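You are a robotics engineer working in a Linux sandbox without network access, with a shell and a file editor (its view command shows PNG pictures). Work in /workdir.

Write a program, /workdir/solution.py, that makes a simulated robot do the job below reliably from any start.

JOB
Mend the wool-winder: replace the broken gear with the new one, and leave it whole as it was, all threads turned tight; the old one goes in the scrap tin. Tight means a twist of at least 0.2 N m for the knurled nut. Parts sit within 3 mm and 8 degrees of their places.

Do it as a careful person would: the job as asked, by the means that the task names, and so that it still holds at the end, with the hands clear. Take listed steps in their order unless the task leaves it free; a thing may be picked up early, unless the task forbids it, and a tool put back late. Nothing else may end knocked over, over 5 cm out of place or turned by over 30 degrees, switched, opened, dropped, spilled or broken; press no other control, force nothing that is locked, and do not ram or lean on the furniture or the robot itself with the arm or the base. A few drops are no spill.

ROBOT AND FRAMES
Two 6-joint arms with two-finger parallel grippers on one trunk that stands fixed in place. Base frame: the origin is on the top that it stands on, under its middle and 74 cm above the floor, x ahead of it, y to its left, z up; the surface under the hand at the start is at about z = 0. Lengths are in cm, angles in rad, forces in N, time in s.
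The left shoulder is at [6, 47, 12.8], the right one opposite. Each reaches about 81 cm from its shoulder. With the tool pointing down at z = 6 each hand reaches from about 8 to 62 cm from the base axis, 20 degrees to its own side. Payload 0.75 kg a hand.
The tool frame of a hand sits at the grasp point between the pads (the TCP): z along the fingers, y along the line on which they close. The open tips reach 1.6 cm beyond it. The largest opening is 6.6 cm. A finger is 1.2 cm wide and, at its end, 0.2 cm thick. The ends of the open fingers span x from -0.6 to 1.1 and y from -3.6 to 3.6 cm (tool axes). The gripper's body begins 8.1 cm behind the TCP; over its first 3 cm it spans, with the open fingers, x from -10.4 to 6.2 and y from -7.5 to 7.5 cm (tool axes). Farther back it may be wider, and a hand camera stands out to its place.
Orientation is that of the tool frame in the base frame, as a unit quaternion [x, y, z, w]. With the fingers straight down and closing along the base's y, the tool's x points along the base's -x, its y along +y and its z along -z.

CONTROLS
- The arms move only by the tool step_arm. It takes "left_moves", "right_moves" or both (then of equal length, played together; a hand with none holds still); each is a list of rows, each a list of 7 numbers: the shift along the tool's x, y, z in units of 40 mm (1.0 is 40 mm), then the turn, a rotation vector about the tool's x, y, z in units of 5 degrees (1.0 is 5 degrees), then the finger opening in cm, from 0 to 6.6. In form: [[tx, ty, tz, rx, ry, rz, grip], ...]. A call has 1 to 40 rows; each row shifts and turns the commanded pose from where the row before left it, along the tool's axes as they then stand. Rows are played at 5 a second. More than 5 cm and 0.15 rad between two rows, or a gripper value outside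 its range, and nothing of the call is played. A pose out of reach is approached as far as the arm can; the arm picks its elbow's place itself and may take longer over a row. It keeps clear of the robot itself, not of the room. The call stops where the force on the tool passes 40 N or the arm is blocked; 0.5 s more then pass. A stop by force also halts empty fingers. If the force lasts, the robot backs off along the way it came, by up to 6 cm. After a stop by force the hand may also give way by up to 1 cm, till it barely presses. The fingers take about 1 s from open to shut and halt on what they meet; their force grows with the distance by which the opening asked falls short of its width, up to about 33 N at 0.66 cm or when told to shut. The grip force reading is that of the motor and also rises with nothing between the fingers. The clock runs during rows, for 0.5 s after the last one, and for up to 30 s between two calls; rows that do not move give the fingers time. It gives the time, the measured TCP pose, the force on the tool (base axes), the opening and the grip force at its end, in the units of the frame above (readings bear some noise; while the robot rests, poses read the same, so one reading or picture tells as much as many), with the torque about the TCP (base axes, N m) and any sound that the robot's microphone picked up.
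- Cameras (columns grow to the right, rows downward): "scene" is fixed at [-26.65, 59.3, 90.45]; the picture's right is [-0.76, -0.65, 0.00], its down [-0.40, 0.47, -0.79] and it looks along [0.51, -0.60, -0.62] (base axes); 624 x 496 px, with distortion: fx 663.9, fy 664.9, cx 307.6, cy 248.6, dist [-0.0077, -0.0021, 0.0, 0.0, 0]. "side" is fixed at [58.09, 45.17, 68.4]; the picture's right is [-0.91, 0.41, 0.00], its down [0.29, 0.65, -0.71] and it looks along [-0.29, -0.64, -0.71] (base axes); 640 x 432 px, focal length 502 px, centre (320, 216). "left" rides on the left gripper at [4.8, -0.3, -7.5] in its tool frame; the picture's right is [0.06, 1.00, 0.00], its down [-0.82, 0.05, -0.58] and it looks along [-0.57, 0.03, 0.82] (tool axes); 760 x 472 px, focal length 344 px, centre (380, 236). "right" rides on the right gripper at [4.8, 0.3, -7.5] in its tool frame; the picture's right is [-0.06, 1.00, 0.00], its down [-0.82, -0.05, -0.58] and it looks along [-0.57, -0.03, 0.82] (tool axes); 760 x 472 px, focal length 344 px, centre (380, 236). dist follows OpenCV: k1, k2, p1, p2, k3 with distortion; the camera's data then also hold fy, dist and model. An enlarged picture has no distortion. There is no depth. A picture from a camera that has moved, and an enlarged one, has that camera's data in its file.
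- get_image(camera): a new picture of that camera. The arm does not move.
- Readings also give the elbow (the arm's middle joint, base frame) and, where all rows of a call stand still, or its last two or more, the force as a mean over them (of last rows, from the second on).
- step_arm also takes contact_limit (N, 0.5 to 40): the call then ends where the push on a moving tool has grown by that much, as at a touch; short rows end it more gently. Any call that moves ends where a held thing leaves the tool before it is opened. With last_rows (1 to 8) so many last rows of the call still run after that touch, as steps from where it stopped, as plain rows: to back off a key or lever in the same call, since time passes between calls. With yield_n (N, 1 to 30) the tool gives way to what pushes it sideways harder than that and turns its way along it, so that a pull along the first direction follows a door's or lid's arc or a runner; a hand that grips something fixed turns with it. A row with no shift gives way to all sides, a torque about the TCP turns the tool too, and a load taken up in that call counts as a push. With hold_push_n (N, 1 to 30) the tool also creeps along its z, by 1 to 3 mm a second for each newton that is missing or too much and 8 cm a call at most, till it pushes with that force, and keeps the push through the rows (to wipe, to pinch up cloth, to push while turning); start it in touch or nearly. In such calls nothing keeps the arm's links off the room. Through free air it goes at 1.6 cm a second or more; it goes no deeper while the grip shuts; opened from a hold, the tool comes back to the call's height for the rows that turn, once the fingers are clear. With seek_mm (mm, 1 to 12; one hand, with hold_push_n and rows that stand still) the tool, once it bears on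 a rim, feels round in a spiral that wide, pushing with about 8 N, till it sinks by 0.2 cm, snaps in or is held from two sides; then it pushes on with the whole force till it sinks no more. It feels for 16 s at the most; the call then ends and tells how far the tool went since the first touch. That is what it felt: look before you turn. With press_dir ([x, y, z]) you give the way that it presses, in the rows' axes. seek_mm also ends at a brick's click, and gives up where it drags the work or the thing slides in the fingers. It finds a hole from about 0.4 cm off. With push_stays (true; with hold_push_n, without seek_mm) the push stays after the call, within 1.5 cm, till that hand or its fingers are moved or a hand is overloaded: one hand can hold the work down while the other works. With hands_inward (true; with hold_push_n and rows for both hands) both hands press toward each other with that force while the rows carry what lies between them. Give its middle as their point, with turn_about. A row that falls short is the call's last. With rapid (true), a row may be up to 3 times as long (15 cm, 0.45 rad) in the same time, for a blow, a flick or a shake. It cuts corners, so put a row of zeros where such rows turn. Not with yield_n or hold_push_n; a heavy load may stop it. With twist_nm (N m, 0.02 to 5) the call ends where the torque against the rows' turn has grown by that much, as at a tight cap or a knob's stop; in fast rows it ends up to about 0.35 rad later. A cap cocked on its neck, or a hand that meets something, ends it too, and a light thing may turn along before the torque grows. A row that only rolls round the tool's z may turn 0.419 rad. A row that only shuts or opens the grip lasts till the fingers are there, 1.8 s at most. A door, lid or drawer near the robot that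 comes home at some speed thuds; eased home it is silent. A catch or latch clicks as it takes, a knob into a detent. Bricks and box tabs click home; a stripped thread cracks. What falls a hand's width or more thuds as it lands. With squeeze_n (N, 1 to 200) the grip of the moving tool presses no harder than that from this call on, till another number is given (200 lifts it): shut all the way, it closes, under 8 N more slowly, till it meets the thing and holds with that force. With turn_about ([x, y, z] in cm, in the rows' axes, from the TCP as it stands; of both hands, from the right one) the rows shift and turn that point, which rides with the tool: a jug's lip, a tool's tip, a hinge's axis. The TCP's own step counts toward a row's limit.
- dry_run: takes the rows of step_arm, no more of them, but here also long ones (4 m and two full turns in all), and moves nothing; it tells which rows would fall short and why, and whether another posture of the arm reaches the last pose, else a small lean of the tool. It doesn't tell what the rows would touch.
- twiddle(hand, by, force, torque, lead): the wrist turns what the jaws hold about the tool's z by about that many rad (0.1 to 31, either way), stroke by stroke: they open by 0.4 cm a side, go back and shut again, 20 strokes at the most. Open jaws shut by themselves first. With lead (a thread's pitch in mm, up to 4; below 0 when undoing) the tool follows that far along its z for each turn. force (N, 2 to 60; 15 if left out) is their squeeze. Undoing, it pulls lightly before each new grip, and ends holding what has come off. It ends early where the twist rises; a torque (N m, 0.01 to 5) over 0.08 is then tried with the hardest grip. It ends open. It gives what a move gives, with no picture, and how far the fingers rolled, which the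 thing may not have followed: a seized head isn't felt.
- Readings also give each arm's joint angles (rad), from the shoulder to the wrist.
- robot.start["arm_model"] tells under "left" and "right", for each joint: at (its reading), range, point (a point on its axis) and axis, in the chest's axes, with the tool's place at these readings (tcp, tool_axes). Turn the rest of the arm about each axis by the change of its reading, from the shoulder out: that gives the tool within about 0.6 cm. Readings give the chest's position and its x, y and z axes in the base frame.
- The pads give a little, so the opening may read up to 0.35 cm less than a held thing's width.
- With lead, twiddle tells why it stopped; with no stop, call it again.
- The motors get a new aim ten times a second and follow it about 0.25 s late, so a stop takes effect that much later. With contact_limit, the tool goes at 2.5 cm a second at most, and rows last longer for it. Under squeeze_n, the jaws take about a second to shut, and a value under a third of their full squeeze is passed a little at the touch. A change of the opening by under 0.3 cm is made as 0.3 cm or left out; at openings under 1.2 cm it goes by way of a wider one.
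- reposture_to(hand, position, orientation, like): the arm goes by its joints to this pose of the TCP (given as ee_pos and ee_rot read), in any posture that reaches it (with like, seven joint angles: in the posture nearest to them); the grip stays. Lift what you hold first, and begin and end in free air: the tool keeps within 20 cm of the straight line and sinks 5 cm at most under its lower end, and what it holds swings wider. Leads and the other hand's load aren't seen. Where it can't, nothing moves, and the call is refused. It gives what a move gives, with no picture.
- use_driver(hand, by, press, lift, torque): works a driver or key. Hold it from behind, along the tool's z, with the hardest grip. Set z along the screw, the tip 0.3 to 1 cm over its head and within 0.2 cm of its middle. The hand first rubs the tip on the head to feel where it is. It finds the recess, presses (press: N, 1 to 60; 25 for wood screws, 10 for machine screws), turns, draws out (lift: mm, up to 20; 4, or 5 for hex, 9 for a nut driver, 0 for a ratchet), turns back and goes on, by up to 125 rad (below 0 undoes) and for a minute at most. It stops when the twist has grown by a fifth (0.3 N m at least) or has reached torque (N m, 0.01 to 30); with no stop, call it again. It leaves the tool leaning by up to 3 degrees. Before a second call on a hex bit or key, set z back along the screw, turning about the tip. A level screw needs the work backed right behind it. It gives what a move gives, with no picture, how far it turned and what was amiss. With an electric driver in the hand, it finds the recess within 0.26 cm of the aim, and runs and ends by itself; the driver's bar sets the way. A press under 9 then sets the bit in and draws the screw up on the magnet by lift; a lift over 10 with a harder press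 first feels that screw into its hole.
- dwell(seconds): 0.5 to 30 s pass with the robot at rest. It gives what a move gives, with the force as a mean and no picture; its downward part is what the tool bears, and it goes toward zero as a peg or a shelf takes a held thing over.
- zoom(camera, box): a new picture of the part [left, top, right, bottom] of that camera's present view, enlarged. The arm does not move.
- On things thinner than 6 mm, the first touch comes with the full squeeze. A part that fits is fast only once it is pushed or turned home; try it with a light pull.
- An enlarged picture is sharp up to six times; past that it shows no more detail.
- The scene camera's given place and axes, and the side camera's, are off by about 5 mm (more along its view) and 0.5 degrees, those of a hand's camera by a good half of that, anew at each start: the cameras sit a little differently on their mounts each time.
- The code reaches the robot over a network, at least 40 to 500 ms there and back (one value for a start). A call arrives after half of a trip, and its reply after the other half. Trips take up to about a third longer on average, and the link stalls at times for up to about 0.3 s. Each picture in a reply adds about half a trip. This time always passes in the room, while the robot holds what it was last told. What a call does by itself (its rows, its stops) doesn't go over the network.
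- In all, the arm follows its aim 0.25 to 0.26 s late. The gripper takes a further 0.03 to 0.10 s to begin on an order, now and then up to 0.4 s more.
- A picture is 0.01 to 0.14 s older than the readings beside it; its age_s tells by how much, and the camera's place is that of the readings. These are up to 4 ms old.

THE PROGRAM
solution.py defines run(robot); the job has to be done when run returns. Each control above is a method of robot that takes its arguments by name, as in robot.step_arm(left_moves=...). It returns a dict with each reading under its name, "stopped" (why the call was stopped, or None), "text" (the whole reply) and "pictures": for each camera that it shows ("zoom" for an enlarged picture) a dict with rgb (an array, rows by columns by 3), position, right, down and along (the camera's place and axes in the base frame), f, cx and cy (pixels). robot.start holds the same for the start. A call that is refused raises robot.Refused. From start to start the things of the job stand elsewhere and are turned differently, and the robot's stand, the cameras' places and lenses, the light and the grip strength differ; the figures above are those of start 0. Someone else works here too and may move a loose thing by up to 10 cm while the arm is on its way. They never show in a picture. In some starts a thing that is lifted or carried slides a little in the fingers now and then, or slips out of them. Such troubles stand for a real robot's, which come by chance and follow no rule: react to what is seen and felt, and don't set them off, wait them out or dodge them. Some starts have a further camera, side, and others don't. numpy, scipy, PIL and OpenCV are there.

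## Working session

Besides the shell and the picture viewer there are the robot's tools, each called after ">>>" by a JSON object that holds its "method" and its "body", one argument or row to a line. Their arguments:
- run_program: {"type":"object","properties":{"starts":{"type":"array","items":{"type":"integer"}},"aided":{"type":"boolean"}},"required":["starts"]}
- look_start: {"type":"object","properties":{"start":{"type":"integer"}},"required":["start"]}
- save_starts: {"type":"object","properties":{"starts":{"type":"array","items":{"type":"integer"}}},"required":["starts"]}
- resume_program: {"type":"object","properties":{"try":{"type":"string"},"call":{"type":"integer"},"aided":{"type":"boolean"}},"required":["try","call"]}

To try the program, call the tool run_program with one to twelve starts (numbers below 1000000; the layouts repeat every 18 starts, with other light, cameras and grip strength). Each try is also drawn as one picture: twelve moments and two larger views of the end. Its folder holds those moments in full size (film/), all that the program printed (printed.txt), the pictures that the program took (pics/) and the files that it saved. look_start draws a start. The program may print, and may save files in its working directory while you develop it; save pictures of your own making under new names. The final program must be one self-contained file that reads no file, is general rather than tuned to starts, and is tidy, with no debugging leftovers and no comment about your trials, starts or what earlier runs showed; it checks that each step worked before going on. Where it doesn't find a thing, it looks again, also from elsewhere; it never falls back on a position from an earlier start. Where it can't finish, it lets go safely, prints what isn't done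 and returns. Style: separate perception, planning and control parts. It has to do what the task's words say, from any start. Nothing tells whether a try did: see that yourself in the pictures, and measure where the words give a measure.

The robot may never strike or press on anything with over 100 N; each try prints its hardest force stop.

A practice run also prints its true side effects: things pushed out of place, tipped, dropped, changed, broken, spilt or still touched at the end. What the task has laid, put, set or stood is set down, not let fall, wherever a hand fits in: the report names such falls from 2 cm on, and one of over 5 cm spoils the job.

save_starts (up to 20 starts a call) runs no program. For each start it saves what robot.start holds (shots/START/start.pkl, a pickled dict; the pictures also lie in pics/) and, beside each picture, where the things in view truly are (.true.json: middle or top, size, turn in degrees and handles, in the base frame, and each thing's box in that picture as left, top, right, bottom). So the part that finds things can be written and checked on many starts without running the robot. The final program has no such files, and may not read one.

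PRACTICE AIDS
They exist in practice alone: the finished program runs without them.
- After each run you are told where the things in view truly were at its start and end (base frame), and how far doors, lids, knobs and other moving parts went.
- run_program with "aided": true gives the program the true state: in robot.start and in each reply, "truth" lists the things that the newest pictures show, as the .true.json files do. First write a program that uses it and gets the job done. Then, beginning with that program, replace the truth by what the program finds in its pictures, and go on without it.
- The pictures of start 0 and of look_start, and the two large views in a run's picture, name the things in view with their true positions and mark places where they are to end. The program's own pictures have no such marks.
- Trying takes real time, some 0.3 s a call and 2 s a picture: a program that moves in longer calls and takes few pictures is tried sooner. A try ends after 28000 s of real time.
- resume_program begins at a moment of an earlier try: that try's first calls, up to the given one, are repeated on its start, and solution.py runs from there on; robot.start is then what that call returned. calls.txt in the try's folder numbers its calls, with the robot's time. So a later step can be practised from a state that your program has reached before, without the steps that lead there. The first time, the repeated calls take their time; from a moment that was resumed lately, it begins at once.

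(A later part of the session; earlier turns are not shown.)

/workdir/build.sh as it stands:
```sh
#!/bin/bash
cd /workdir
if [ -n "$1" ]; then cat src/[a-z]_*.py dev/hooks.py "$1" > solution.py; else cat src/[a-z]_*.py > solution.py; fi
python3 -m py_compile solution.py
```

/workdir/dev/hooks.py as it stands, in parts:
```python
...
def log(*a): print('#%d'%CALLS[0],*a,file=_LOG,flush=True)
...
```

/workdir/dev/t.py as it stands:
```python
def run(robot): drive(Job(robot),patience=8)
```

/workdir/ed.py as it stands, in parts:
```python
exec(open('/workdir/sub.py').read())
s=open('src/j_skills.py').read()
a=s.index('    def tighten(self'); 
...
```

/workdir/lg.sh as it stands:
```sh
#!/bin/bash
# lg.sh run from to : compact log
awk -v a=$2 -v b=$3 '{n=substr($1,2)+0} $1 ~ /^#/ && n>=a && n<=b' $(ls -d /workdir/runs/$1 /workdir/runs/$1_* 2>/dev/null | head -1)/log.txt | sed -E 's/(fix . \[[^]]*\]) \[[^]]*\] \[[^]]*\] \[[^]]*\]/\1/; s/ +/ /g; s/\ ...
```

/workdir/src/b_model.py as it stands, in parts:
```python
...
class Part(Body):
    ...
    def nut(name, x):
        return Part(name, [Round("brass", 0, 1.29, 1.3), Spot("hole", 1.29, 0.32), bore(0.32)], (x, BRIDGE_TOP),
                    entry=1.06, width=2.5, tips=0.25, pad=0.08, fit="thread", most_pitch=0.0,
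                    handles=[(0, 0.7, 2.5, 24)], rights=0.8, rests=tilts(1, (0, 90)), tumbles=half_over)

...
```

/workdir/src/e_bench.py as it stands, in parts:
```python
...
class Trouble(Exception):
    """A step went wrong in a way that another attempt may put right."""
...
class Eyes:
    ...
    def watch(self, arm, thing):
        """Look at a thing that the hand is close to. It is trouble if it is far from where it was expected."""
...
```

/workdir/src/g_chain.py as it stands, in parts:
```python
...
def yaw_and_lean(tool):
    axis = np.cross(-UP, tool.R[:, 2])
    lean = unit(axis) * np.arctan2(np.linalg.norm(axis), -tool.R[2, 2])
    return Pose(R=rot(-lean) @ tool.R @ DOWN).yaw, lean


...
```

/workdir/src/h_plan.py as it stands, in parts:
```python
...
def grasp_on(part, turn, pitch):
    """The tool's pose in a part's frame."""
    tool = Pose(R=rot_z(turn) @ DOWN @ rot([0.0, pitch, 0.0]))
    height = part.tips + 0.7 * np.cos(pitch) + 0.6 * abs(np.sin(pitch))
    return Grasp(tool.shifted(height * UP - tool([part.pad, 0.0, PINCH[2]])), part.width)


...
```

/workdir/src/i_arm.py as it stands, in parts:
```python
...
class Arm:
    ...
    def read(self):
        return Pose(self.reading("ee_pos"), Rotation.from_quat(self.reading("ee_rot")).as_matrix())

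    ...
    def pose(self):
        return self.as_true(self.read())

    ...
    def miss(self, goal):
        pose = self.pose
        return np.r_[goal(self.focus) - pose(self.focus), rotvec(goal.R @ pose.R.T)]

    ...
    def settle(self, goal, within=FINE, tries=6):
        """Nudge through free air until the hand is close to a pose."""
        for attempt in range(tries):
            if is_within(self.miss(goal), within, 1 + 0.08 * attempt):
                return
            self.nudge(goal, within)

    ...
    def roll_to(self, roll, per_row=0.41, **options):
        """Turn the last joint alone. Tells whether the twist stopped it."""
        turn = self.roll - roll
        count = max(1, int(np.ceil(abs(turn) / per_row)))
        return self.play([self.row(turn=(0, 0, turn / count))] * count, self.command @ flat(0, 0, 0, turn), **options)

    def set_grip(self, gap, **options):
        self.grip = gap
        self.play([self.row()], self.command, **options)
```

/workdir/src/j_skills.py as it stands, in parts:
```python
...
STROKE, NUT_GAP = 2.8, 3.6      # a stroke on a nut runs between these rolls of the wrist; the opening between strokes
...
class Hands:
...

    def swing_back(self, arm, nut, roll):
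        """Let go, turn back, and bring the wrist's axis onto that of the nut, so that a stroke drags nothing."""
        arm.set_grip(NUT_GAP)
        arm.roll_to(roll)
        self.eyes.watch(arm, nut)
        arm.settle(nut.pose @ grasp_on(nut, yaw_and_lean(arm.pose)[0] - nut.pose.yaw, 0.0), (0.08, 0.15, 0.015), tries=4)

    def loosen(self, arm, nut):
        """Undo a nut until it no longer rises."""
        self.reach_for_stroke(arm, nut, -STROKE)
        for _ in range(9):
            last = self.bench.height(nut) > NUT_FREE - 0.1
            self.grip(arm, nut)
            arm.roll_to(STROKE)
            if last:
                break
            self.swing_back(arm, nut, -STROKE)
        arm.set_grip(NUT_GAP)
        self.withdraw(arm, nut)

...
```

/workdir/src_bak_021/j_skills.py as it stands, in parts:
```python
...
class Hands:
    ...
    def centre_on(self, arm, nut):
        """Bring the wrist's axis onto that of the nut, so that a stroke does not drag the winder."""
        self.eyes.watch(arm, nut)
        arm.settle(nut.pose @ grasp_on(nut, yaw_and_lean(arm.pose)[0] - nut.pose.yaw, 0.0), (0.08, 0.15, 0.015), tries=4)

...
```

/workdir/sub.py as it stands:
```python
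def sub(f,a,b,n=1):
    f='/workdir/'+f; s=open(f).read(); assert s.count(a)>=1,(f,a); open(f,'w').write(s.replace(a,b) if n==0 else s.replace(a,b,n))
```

```bash
cd /workdir && ./lg.sh 038_start109 236 295 150 | grep -v -E " fix | settle"
```

```text
#236 grip 0.0 2.45 33.1 [-2.5 -5.1 0.3]
#237 roll 2.79 False lag -0.014 twist -0.04 [-0.5 -0.6 4.1] 2.45 33.0
#238 grip 3.6 3.56 0.1 [-1.4 -1.6 -0.4]
#239 roll -2.79 False lag 0.007 twist -0.01 [-0.9 -2.4 -2.4] 3.56 0.1
#240 on_seat crank's nut True [0.99/75] h 0.37 est-true [0.03 -0.02 0.02] true_in_W [-12. 0.03 6. ] yaw -0/-168 tilt 0/0
#242 grip 0.0 2.45 33.3 [-1.4 -2.2 -0.3]
#243 roll 2.79 False lag -0.011 twist -0.04 [0.2 -1.4 5.5] 2.45 32.9
#244 grip 3.6 3.56 0.0 [0.4 -2.2 0.2]
#245 roll -2.79 False lag 0.011 twist -0.02 [-2.1 -4. -3. ] 3.56 0.1
#246 on_seat crank's nut True [0.93/71] h 0.47 est-true [0.04 -0.01 0.02] true_in_W [-12. 0.03 6.1 ] yaw -0/152 tilt 0/0
#248 grip 0.0 2.45 33.0 [1.3 4.5 -0.2]
#249 roll 2.78 False lag -0.015 twist -0.03 [2.6 3.1 -0.3] 2.45 32.9
#250 grip 3.6 3.56 0.0 [1. 2.8 -3.6]
#251 slide r 1.78 True 1 moved [0.1 0.12 1.75] push 0 F [-1. -1.4 -6.5] gap 3.56
#252 travel r [29.5 -6.77 10.45] top 10.9 miss [0.18 -0.01 -0.27] t 352.3
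#253 on_seat crank's nut True [1.00/76] h 0.50 est-true [0.04 -0.01 -0.06] true_in_W [-12. 0.03 6.2 ] yaw -0/111 tilt 0/0
#256 on_seat crank's nut True [1.00/76] h 0.51 est-true [0.04 -0.02 -0.04] true_in_W [-12. 0.03 6.2 ] yaw -0/111 tilt 0/0
#258 slide r -1.63 True 2 moved [-0.01 -0.01 -1.69] push 0 F [-0.2 -0.8 3.8] gap 4.34
#259 on_seat crank's nut True [1.00/76] h 0.51 est-true [0.03 -0.02 -0.04] true_in_W [-12. 0.03 6.2 ] yaw -0/111 tilt 0/0
#261 grip 0.0 2.45 33.6 [-1.3 -1.4 -0.1]
#264 slide r 0.50 False 3 moved [-0. 0. 0.01] push 4 F [-0.4 -0.2 -7.9] gap 2.45
#265 TROUBLE in lift_nut the crank's nut is still on its thread []
#265 RECOVER () {'set_down': False}
#265 == checkpoint recover time 363.7 cpu 25 mem 170
#267 grip 3.45 3.44 0.2 [1.2 -0.2 -1.1]
#269 travel r [29.48 -6.85 13.98] top 14.0 miss [-0.04 -0.18 -1.38] t 368.6
#269 take crank's nut from seat right pitch 0 -> board [39.5 -15.83 0.9 ] 
#269 loosen
#270 travel r [29.48 -6.93 10.74] top 12.6 miss [0. 0.1 0.15] t 374.7
#271 on_seat crank's nut True [1.00/76] h 0.59 est-true [0.02 -0.02 0.03] true_in_W [-12. 0.03 6.2 ] yaw -0/111 tilt 0/0
#273 on_seat crank's nut True [1.00/76] h 0.60 est-true [0.02 -0.02 0.05] true_in_W [-12. 0.03 6.2 ] yaw -0/111 tilt 0/0
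#276 on_seat crank's nut True [0.99/75] h 0.62 est-true [0.02 -0.02 0.06] true_in_W [-12. 0.03 6.2 ] yaw -0/111 tilt 0/0
#279 slide r -1.72 True 3 moved [0.06 -0.03 -1.63] push 0 F [1.7 2.7 5.1] gap 3.44
#280 on_seat crank's nut True [1.00/76] h 0.60 est-true [0.03 -0.02 0.04] true_in_W [-12. 0.03 6.2 ] yaw -0/111 tilt 0/0
#281 grip 0.0 2.45 33.3 [-0.2 -1.7 3. ]
#282 roll 2.79 False lag -0.013 twist -0.02 [0.2 -0.6 8.2] 2.45 32.9
#283 grip 3.6 3.63 0.2 [0.2 -1.1 3.1]
#284 slide r 1.71 True 1 moved [0.08 0.13 1.77] push 0 F [-0.5 -3.4 -5.8] gap 3.63
#285 travel r [29.49 -6.77 10.58] top 11.1 miss [0.15 -0.06 -0.08] t 396.2
#286 on_seat crank's nut True [1.00/76] h 0.61 est-true [0.13 -0.03 0.06] true_in_W [-12.1 0.03 6.2 ] yaw -0/66 tilt 0/0
#291 on_seat crank's nut True [1.00/76] h 0.62 est-true [0.13 -0.03 0.07] true_in_W [-12.1 0.03 6.2 ] yaw -0/66 tilt 0/0
#294 slide r -1.64 True 3 moved [0.06 -0.04 -1.6 ] push 0 F [-0.5 -2.1 2.2] gap 4.34
#295 on_seat crank's nut True [0.97/74] h 0.62 est-true [0.13 -0.04 0.07] true_in_W [-12.1 0.03 6.2 ] yaw -0/66 tilt 0/0
```

```bash
cd /workdir && cat > nuts.py <<'EOF'
import re,sys,glob
for f in sorted(glob.glob(f'/workdir/runs/{sys.argv[1]}*/log.txt')):
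    t=open(f).read(); out=[]
    for blk in re.split(r'(?=#\d+ STEP)',t)[1:]:
        h=blk.split('\n')[0]
        if 'nut' not in h: continue
        if 'board' in h:
            seg=blk.split(' roll ')
            y=[re.findall(r'on_seat.*yaw \S+/(-?\d+)',s) for s in seg]; y=[int(k[-1]) for k in y if k]
            out.append('undo '+' '.join(str((b-a)%360) for a,b in zip(y[:3],y[1:]))+' n%d'%((len(seg))//2))
        if 'tight' in h:
            tw=re.findall(r'roll \S+ \w+ lag \S+ twist (\S+)',blk.split("twist_nm")[-1]); out.append('tight(%d) '%blk.count('twist_nm')+' '.join(x.replace('0.','.') for x in tw))
    print(f.split('/')[-2][4:],' | '.join(out),'| slides',len(re.findall(r'base \[',t))-1)
EOF
python3 nuts.py 038
```

```text
start100 undo 280 314 321 n8 | undo 319 320 320 n7 | tight(1) -.28 .29 .31 .38 | tight(1) -.32 .32 .37 | slides 2
start101 undo 301 319 318 n7 | undo 314 319 319 n7 | tight(1) -.18 .25 .24 .31 .38 | tight(1) -.25 .31 .43 | slides 0
start102 undo 306 317 317 n7 | undo 314 319 319 n7 | tight(1) -.35 .19 .31 .46 | tight(1) -.28 .36 .46 | slides 0
start103 undo 299 319 318 n7 | undo 303 319 319 n7 | tight(1) -.25 .31 .32 .26 .22 .27 .36 | tight(1) -.31 .29 .41 | slides 0
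start104 undo 315 318 318 n8 | undo 292 316 319 n7 | tight(1) -.33 .23 .34 .43 | tight(1) -.27 .34 .39 | slides 0
start105 undo 307 319 318 n8 | undo 307 316 318 n9 | tight(1) -.18 .25 .30 .37 | tight(1) -.29 .29 .37 | slides 0
start106 undo 307 319 319 n7 | undo 308 319 317 n7 | tight(1) -.16 .25 .23 .37 .41 | tight(1) -.25 .27 .36 .34 | slides 0
start107 undo 318 319 319 n7 | undo 317 319 320 n7 | tight(1) -.23 .21 .36 .41 | tight(1) -.29 .31 .36 | slides 0
start108 undo 311 317 316 n8 | undo 299 319 318 n8 | tight(1) -.21 .21 .28 .18 .28 .29 .36 | tight(1) -.35 .27 .36 .42 | slides 0
start109 undo 313 320 320 n6 | undo 295 318 320 n7 | tight(1) -.23 .23 .33 .30 .19 .29 .33 | tight(1) -.28 .21 .34 .42 | slides 0
start110 undo 309 320 319 n7 | undo 302 318 319 n7 | tight(1) -.31 .30 .30 .36 .50 | tight(1) -.15 .27 .20 .25 .30 .37 | slides 0
start111 undo 316 318 320 n7 | undo 312 319 318 n9 | tight(1) -.24 .29 .31 .42 | tight(1) -.25 .38 .41 | slides 1
```

```bash
cd /workdir && python3 - <<'EOF'
exec(open('/workdir/sub.py').read())
s=open('src/j_skills.py').read()
a=s.index('    def swing_back('); b=s.index('    def loosen(')
s=s[:a]+'''    def centre_on(self, arm, nut, within):
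        """Bring the wrist's axis onto that of the nut, so that the fingers drag nothing as they turn."""
        self.eyes.watch(arm, nut)
        goal = nut.pose @ grasp_on(nut, yaw_and_lean(arm.pose)[0] - nut.pose.yaw, 0.0)
        if np.hypot(*arm.miss(goal)[:2]) > 1.1:
            raise Trouble(f"the {nut.name} is no longer between the fingers")
        arm.settle(goal, within, tries=4)

    def swing_back(self, arm, nut, roll):
        arm.set_grip(NUT_GAP)
        self.centre_on(arm, nut, (0.25, 0.4, 0.05))
        arm.roll_to(roll)
        self.centre_on(arm, nut, (0.08, 0.15, 0.015))

'''+s[b:]
s=s.replace('NUT_FREE - 0.1','NUT_FREE - 0.08')
open('src/j_skills.py','w').write(s)
EOF
echo 'def run(robot): drop_drive(Job(robot),["crank'"'"'s nut","guide'"'"'s nut","turntable"],p=0.7,patience=4)' > dev/t.py && ./build.sh dev/t.py; cat dev/t.py
```

```text
def run(robot): drop_drive(Job(robot),["crank's nut","guide's nut","turntable"],p=0.7,patience=4)
```

>>> {"method": "run_program", "body": {
  "starts": [112,113,114,115,116,117],
  "aided": true
}}

```text
start 112: the program ran to its end; ended at 1722 s after 1050 calls; force stops 0; side effects: none; picture: runs/039_start112/film.png
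truly, at the start (base frame, cm): winder base middle [29.0, -11.8, 3.5], turned -99.0 degrees; large gear middle [30.1, -4.8, 5.3], turned -99.0 degrees; small gear middle [28.5, -15.0, 5.3], turned -99.0 degrees; new gear middle [28.7, -30.8, 1.5], turned -91.0 degrees; bridge plate middle [29.0, -11.9, 4.6], turned -99.0 degrees; yarn guide middle [27.2, -24.0, 7.3], turned -99.0 degrees; winding cone middle [28.5, -15.0, 11.2], turned -99.0 degrees; knurled nut middle [30.8, 0.0, 5.6], turned -99.0 degrees; knurled nut middle [27.8, -19.8, 5.6], turned -99.0 degrees; push-on crank middle [30.4, -2.8, 8.5], turned -99.0 degrees; push-on turntable middle [28.5, -15.0, 8.7], turned -99.0 degrees; broken gear middle [29.3, -10.8, 3.3], turned -87.0 degrees; scrap tin top [47.0, 13.9, 1.3], turned -91.0 degrees; small t-shirt middle [31.1, 43.9, 3.2], its own corners (two of the hem, then the upper outer ends) [[23.2, 43.5, 0.1], [30.4, 44.3, 0.1], [36.0, 34.1, 0.1], [25.6, 51.6, 0.1]], the middle of its top edge [39.5, 41.7, 0.5], 20% lying open; folded t-shirt middle [59.9, 50.5, 3.7], turned -89.0 degrees; folded t-shirt middle [59.8, 49.6, 1.6], turned -91.0 degrees
truly, at the end (base frame, cm): winder base middle [28.1, -12.0, 3.5], turned -97.0 degrees; large gear middle [28.9, -5.0, 5.3], turned -96.0 degrees; small gear middle [27.7, -15.2, 5.3], turned -95.0 degrees; new gear middle [28.2, -11.0, 3.3], turned -19.0 degrees; bridge plate middle [28.1, -12.1, 4.6], turned -97.0 degrees; yarn guide middle [26.6, -24.2, 7.3], turned -101.0 degrees; winding cone middle [27.7, -15.2, 11.2], turned -83.0 degrees; knurled nut middle [29.5, -0.1, 5.6], turned -55.0 degrees; knurled nut middle [27.1, -20.1, 5.6], turned -45.0 degrees; push-on crank middle [29.2, -3.0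, 8.5], turned -97.0 degrees; push-on turntable middle [27.7, -15.2, 8.7], turned 110.0 degrees; broken gear middle [46.7, 14.1, 1.9], turned -46.0 degrees; scrap tin top [47.0, 13.9, 1.3], turned -91.0 degrees; small t-shirt middle [31.1, 43.9, 3.2], its own corners (two of the hem, then the upper outer ends) [[23.2, 43.5, 0.1], [30.4, 44.3, 0.1], [36.0, 34.1, 0.1], [25.6, 51.6, 0.1]], the middle of its top edge [39.5, 41.7, 0.5], 20% lying open; salon towel middle [29.1, -62.4, 3.1], its own corners [[23.9, -51.5, 0.3], [31.6, -63.4, 0.3], [25.6, -72.9, 0.3], [33.1, -54.4, 1.2]], 18% lying open; folded t-shirt middle [59.9, 50.5, 3.7], turned -89.0 degrees
calls 1050 cone:0 guide:0 turntable:0 crank:0 crank's nut:1 guide's nut:1 bridge:0 broken gear:1 new gear:0 bridge:0 crank's nut:1 guide's nut:1 crank's nut:0 guide's nut:0 guide:0 crank:0 turntable:0 cone:0 guide:0 cone:0 finished

start 113: the program ran to its end; ended at 1461 s after 1129 calls; force stops 0; side effects: none; picture: runs/039_start113/film.png
truly, at the start (base frame, cm): winder base middle [34.0, -12.8, 3.5], turned -74.0 degrees; large gear middle [32.0, -6.0, 5.3], turned -74.0 degrees; small gear middle [34.9, -15.9, 5.3], turned -74.0 degrees; new gear middle [19.9, -17.4, 1.3], turned 121.0 degrees; bridge plate middle [34.1, -12.9, 4.6], turned -74.0 degrees; yarn guide middle [37.5, -24.6, 7.3], turned -74.0 degrees; winding cone middle [34.9, -15.9, 11.2], turned -74.0 degrees; knurled nut middle [30.6, -1.3, 5.6], turned -74.0 degrees; knurled nut middle [36.3, -20.6, 5.6], turned -74.0 degrees; push-on crank middle [31.5, -4.1, 8.5], turned -74.0 degrees; push-on turntable middle [34.9, -15.9, 8.7], turned -74.0 degrees; broken gear middle [33.8, -11.8, 3.3], turned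 -62.0 degrees; scrap tin top [47.3, 12.5, 1.3], turned -90.0 degrees; scrap tin middle [47.3, 12.5, 2.3], turned -90.0 degrees; winder board middle [46.8, -10.0, 1.7], turned -90.0 degrees; winder leaflet middle [62.7, -10.0, 14.2], turned -90.0 degrees
truly, at the end (base frame, cm): winder base middle [33.8, -12.8, 3.5], turned -72.0 degrees; large gear middle [31.7, -6.1, 5.3], turned -72.0 degrees; small gear middle [34.8, -15.9, 5.3], turned -71.0 degrees; new gear middle [33.5, -11.8, 3.3], turned 141.0 degrees; bridge plate middle [33.8, -13.0, 4.6], turned -73.0 degrees; yarn guide middle [37.5, -24.6, 7.3], turned -79.0 degrees; winding cone middle [34.7, -15.9, 11.2], turned -73.0 degrees; knurled nut middle [30.2, -1.4, 5.6], turned -15.0 degrees; knurled nut middle [36.3, -20.6, 5.6], turned -142.0 degrees; push-on crank middle [31.1, -4.2, 8.5], turned -72.0 degrees; push-on turntable middle [34.8, -15.9, 8.7], turned 34.0 degrees; broken gear middle [47.1, 12.8, 1.9], turned -68.0 degrees; scrap tin top [47.3, 12.5, 1.3], turned -90.0 degrees; small t-shirt middle [31.1, 43.9, 3.2], its own corners (two of the hem, then the upper outer ends) [[23.2, 43.5, 0.1], [30.4, 44.3, 0.1], [36.0, 34.1, 0.1], [25.6, 51.6, 0.1]], the middle of its top edge [39.5, 41.7, 0.5], 20% lying open; salon towel middle [29.1, -62.4, 3.1], its own corners [[23.9, -51.5, 0.3], [31.6, -63.4, 0.3], [25.6, -72.9, 0.3], [33.1, -54.4, 1.2]], 18% lying open; folded t-shirt middle [59.8, 49.6, 1.6], turned -91.0 degrees
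calls 1129 cone:0 guide:0 turntable:1 crank:0 crank's nut:0 guide's nut:0 bridge:0 broken gear:0 new gear:0 bridge:0 crank's nut:0 guide's nut:1 crank's nut:0 guide's nut:0 guide:0 crank:0 turntable:0 cone:0 guide:0 cone:0 finished

start 114: the program ran to its end; ended at 2092 s after 1458 calls; force stops 1, the hardest at 49 N; side effects: winder plate is still touched; picture: runs/039_start114/film.png
truly, at the start (base frame, cm): winder base middle [29.8, -4.1, 3.5], turned -96.0 degrees; large gear middle [30.6, 3.0, 5.3], turned -96.0 degrees; small gear middle [29.4, -7.2, 5.3], turned -96.0 degrees; new gear middle [31.5, -29.9, 1.5], turned -39.0 degrees; bridge plate middle [29.8, -4.2, 4.6], turned -96.0 degrees; yarn guide middle [28.4, -16.3, 7.3], turned -96.0 degrees; winding cone middle [29.4, -7.2, 11.2], turned -96.0 degrees; knurled nut middle [31.1, 7.9, 5.6], turned -96.0 degrees; knurled nut middle [28.9, -12.1, 5.6], turned -96.0 degrees; push-on crank middle [30.8, 5.0, 8.5], turned -96.0 degrees; push-on turntable middle [29.4, -7.2, 8.7], turned -96.0 degrees; broken gear middle [30.0, -3.0, 3.3], turned -85.0 degrees; scrap tin top [47.5, 5.6, 1.3], turned -91.0 degrees; scrap tin middle [47.5, 5.6, 2.3], turned -91.0 degrees; small t-shirt middle [31.1, 33.9, 3.2], its own corners (two of the hem, then the upper outer ends) [[23.2, 33.5, 0.1], [30.4, 34.3, 0.1], [36.0, 24.1, 0.1], [25.6, 41.6, 0.1]], the middle of its top edge [39.5, 31.7, 0.5], 20% lying open; winder board middle [46.5, -16.9, 1.7], turned -91.0 degrees
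truly, at the end (base frame, cm): winder base middle [29.4, -4.0, 3.5], turned -96.0 degrees; large gear middle [30.1, 3.1, 5.3], turned -97.0 degrees; small gear middle [29.1, -7.1, 5.3], turned -96.0 degrees; new gear middle [29.6, -2.9, 3.3], turned -15.0 degrees; bridge plate middle [29.4, -4.1, 4.6], turned -95.0 degrees; yarn guide middle [28.3, -16.2, 7.3], turned -99.0 degrees; winding cone middle [33.6, -43.0, 2.7], turned -125.0 degrees; knurled nut middle [30.6, 8.0, 5.6], turned 2.0 degrees; knurled nut middle [28.6, -12.0, 5.6], turned -45.0 degrees; push-on crank middle [30.3, 5.1, 8.5], turned -96.0 degrees; push-on turntable middle [29.4, -6.9, 10.4], turned -47.0 degrees; broken gear middle [46.6, 6.2, 1.9], turned -23.0 degrees; scrap tin top [47.3, 5.7, 1.3], turned -91.0 degrees; small t-shirt middle [31.1, 33.9, 3.2], its own corners (two of the hem, then the upper outer ends) [[23.2, 33.5, 0.1], [30.4, 34.3, 0.1], [36.0, 24.1, 0.1], [25.6, 41.6, 0.1]], the middle of its top edge [39.5, 31.7, 0.5], 20% lying open; winder board middle [46.5, -16.8, 1.7], turned -91.0 degrees; scrap tin middle [47.3, 5.7, 2.3], turned -91.0 degrees
calls 1458 cone:0 guide:1 turntable:2 crank:0 crank's nut:1 guide's nut:1 bridge:0 broken gear:0 new gear:0 bridge:2 crank's nut:0 guide's nut:0 crank's nut:0 guide's nut:0 guide:1 crank:0 turntable:FAIL

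start 115: the program ran to its end; ended at 1692 s after 1191 calls; force stops 0; side effects: none; picture: runs/039_start115/film.png
truly, at the start (base frame, cm): winder base middle [30.5, -12.4, 3.5], turned -94.0 degrees; large gear middle [31.0, -5.3, 5.3], turned -94.0 degrees; small gear middle [30.2, -15.5, 5.3], turned -94.0 degrees; new gear middle [42.4, -16.2, 1.5], turned -3.0 degrees; bridge plate middle [30.5, -12.5, 4.6], turned -94.0 degrees; yarn guide middle [29.5, -24.6, 7.3], turned -94.0 degrees; winding cone middle [30.2, -15.5, 11.2], turned -94.0 degrees; knurled nut middle [31.4, -0.4, 5.6], turned -94.0 degrees; knurled nut middle [29.9, -20.4, 5.6], turned -94.0 degrees; push-on crank middle [31.2, -3.3, 8.5], turned -94.0 degrees; push-on turntable middle [30.2, -15.5, 8.7], turned -94.0 degrees; broken gear middle [30.6, -11.3, 3.3], turned -83.0 degrees; scrap tin top [47.1, 10.1, 1.3], turned -91.0 degrees; scrap tin middle [47.1, 10.1, 2.3], turned -91.0 degrees; winder board middle [46.4, -12.4, 1.7], turned -91.0 degrees; winder leaflet middle [62.3, -12.6, 14.2], turned -91.0 degrees
truly, at the end (base frame, cm): winder base middle [29.9, -12.6, 3.5], turned -95.0 degrees; large gear middle [30.5, -5.6, 5.3], turned -95.0 degrees; small gear middle [29.6, -15.8, 5.3], turned -96.0 degrees; new gear middle [30.0, -11.5, 3.3], turned 7.0 degrees; bridge plate middle [29.9, -12.7, 4.6], turned -95.0 degrees; yarn guide middle [28.9, -24.9, 7.3], turned -81.0 degrees; winding cone middle [29.7, -15.8, 11.2], turned -80.0 degrees; knurled nut middle [30.9, -0.7, 5.6], turned -65.0 degrees; knurled nut middle [29.2, -20.7, 5.6], turned -97.0 degrees; push-on crank middle [30.7, -3.6, 8.5], turned -95.0 degrees; push-on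 turntable middle [29.6, -15.8, 8.7], turned 5.0 degrees; broken gear middle [47.5, 9.6, 1.9], turned -135.0 degrees; scrap tin top [47.2, 10.1, 1.3], turned -91.0 degrees; small t-shirt middle [31.1, 38.9, 3.2], its own corners (two of the hem, then the upper outer ends) [[23.2, 38.5, 0.1], [30.4, 39.3, 0.1], [36.0, 29.1, 0.1], [25.6, 46.6, 0.1]], the middle of its top edge [39.5, 36.7, 0.5], 20% lying open; salon towel middle [29.1, -67.4, 3.1], its own corners [[24.0, -56.5, 0.3], [31.6, -68.4, 0.3], [25.6, -77.9, 0.3], [33.1, -59.4, 1.2]], 18% lying open; folded t-shirt middle [59.9, 45.5, 3.7], turned -89.0 degrees
calls 1191 cone:0 guide:0 turntable:1 crank:0 crank's nut:1 guide's nut:1 bridge:0 broken gear:0 new gear:0 bridge:0 crank's nut:1 guide's nut:1 crank's nut:0 guide's nut:0 guide:0 crank:0 turntable:1 cone:0 guide:0 cone:0 finished

start 116: the program ran to its end; ended at 1485 s after 1274 calls; force stops 0; side effects: none; picture: runs/039_start116/film.png
truly, at the start (base frame, cm): winder base middle [29.7, 0.6, 3.5], turned -94.0 degrees; large gear middle [30.3, 7.7, 5.3], turned -94.0 degrees; small gear middle [29.5, -2.5, 5.3], turned -94.0 degrees; new gear middle [30.2, -23.1, 1.5], turned -163.0 degrees; bridge plate middle [29.7, 0.5, 4.6], turned -94.0 degrees; yarn guide middle [28.8, -11.6, 7.3], turned -94.0 degrees; winding cone middle [29.5, -2.5, 11.2], turned -94.0 degrees; knurled nut middle [30.6, 12.6, 5.6], turned -94.0 degrees; knurled nut middle [29.1, -7.4, 5.6], turned -94.0 degrees; push-on crank middle [30.4, 9.7, 8.5], turned -94.0 degrees; push-on turntable middle [29.5, -2.5, 8.7], turned -94.0 degrees; broken gear middle [29.9, 1.7, 3.3], turned -83.0 degrees; scrap tin top [47.1, 7.8, 1.3], turned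 -90.0 degrees; scrap tin middle [47.1, 7.8, 2.3], turned -90.0 degrees; winder board middle [46.7, -14.7, 1.7], turned -90.0 degrees; winder leaflet middle [62.6, -14.6, 14.2], turned -90.0 degrees
truly, at the end (base frame, cm): winder base middle [29.8, 0.5, 3.5], turned -95.0 degrees; large gear middle [30.4, 7.6, 5.3], turned -94.0 degrees; small gear middle [29.6, -2.7, 5.3], turned -94.0 degrees; new gear middle [29.9, 1.5, 3.3], turned -128.0 degrees; bridge plate middle [29.9, 0.4, 4.6], turned -94.0 degrees; yarn guide middle [28.9, -11.8, 7.3], turned -94.0 degrees; winding cone middle [29.6, -2.7, 11.2], turned -80.0 degrees; knurled nut middle [30.8, 12.5, 5.6], turned -38.0 degrees; knurled nut middle [29.2, -7.6, 5.6], turned -155.0 degrees; push-on crank middle [30.6, 9.6, 8.5], turned -95.0 degrees; push-on turntable middle [29.6, -2.7, 8.7], turned -179.0 degrees; broken gear middle [47.5, 7.7, 1.9], turned -44.0 degrees; scrap tin top [47.3, 7.8, 1.3], turned -90.0 degrees; small t-shirt middle [31.1, 38.9, 3.2], its own corners (two of the hem, then the upper outer ends) [[23.2, 38.5, 0.1], [30.4, 39.3, 0.1], [36.0, 29.1, 0.1], [25.6, 46.6, 0.1]], the middle of its top edge [39.5, 36.7, 0.5], 20% lying open; salon towel middle [29.1, -67.4, 3.1], its own corners [[23.9, -56.5, 0.3], [31.6, -68.4, 0.3], [25.6, -77.9, 0.3], [33.1, -59.4, 1.2]], 18% lying open; folded t-shirt middle [59.9, 45.5, 3.7], turned -89.0 degrees
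calls 1274 cone:0 guide:0 turntable:1 crank:0 crank's nut:0 guide's nut:1 bridge:0 broken gear:0 new gear:0 bridge:0 crank's nut:1 guide's nut:1 crank's nut:0 guide's nut:0 guide:0 crank:0 turntable:1 cone:0 guide:0 cone:0 finished

start 117: the program ran to its end; ended at 1487 s after 1108 calls; force stops 0; side effects: none; picture: runs/039_start117/film.png
truly, at the start (base frame, cm): winder base middle [29.4, -2.3, 3.5], turned -79.0 degrees; large gear middle [28.1, 4.7, 5.3], turned -79.0 degrees; small gear middle [30.0, -5.4, 5.3], turned -79.0 degrees; new gear middle [26.5, -22.9, 1.5], turned 27.0 degrees; bridge plate middle [29.4, -2.4, 4.6], turned -79.0 degrees; yarn guide middle [31.7, -14.4, 7.3], turned -79.0 degrees; winding cone middle [30.0, -5.4, 11.2], turned -79.0 degrees; knurled nut middle [27.2, 9.5, 5.6], turned -79.0 degrees; knurled nut middle [30.9, -10.3, 5.6], turned -79.0 degrees; push-on crank middle [27.7, 6.6, 8.5], turned -79.0 degrees; push-on turntable middle [30.0, -5.4, 8.7], turned -79.0 degrees; broken gear middle [29.3, -1.2, 3.3], turned -68.0 degrees; scrap tin top [46.3, 15.2, 1.3], turned -93.0 degrees; winder board middle [44.7, -7.2, 1.7], turned -93.0 degrees; winder leaflet middle [60.6, -8.0, 14.2], turned -93.0 degrees; scrap tin middle [46.3, 15.2, 2.3], turned -93.0 degrees
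truly, at the end (base frame, cm): winder base middle [29.2, -2.2, 3.5], turned -81.0 degrees; large gear middle [28.1, 4.8, 5.3], turned -84.0 degrees; small gear middle [29.7, -5.3, 5.3], turned -82.0 degrees; new gear middle [29.0, -1.2, 3.3], turned 68.0 degrees; bridge plate middle [29.3, -2.4, 4.6], turned -81.0 degrees; yarn guide middle [31.3, -14.3, 7.3], turned -80.0 degrees; winding cone middle [29.7, -5.4, 11.2], turned -79.0 degrees; knurled nut middle [27.3, 9.7, 5.6], turned 99.0 degrees; knurled nut middle [30.5, -10.2, 5.6], turned 148.0 degrees; push-on crank middle [27.8, 6.8, 8.5], turned -82.0 degrees; push-on turntable middle [29.7, -5.3, 8.7], turned -153.0 degrees; broken gear middle [46.4, 15.1, 1.9], turned -26.0 degrees; scrap tin top [46.3, 15.2, 1.3], turned -93.0 degrees; small t-shirt middle [31.1, 43.9, 3.2], its own corners (two of the hem, then the upper outer ends) [[23.2, 43.5, 0.1], [30.4, 44.3, 0.1], [36.0, 34.1, 0.1], [25.6, 51.6, 0.1]], the middle of its top edge [39.5, 41.7, 0.5], 20% lying open; salon towel middle [29.1, -62.4, 3.1], its own corners [[23.9, -51.5, 0.3], [31.6, -63.4, 0.3], [25.6, -72.9, 0.3], [33.1, -54.4, 1.2]], 18% lying open; scrap tin middle [46.3, 15.2, 2.3], turned -93.0 degrees
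calls 1108 cone:0 guide:0 turntable:1 crank:0 crank's nut:0 guide's nut:1 bridge:0 broken gear:0 new gear:0 bridge:0 crank's nut:1 guide's nut:1 crank's nut:0 guide's nut:0 guide:0 crank:0 turntable:1 cone:0 guide:0 cone:0 finished
```

```bash
cd /workdir && ls && wc -l src/*.py && cat build.sh
```

```text
__pycache__
build.sh
cal.json
cal.py
cal2.py
cases.pkl
dbg.py
dev
ed.py
ed1.py
ed10.py
ed11.py
ed12.py
ed2.py
ed3.py
ed4.py
ed5.py
ed6.py
ed7.py
ed8.py
ed9.py
ev.sh
lg.sh
mkcases.py
mont.py
nuts.py
old
pics
q.py
runs
shots
solution.py
src
src_bak_021
src_bak_027
src_bak_030
src_bak_031
src_bak_038
st.py
start0
sub.py
t1.py
t10.py
t11.py
t2.py
t3.py
t3a.txt
t3b.txt
t4.py
t5.py
t6.py
t7.py
t8.py
t9.py
v
   259 src/a_geom.py
   148 src/b_model.py
   297 src/c_view.py
    52 src/d_fingers.py
   355 src/e_bench.py
   133 src/g_chain.py
   436 src/h_plan.py
   268 src/i_arm.py
   316 src/j_skills.py
   143 src/z_job.py
  2407 total
#!/bin/bash
cd /workdir
if [ -n "$1" ]; then cat src/[a-z]_*.py dev/hooks.py "$1" > solution.py; else cat src/[a-z]_*.py > solution.py; fi
python3 -m py_compile solution.py
```

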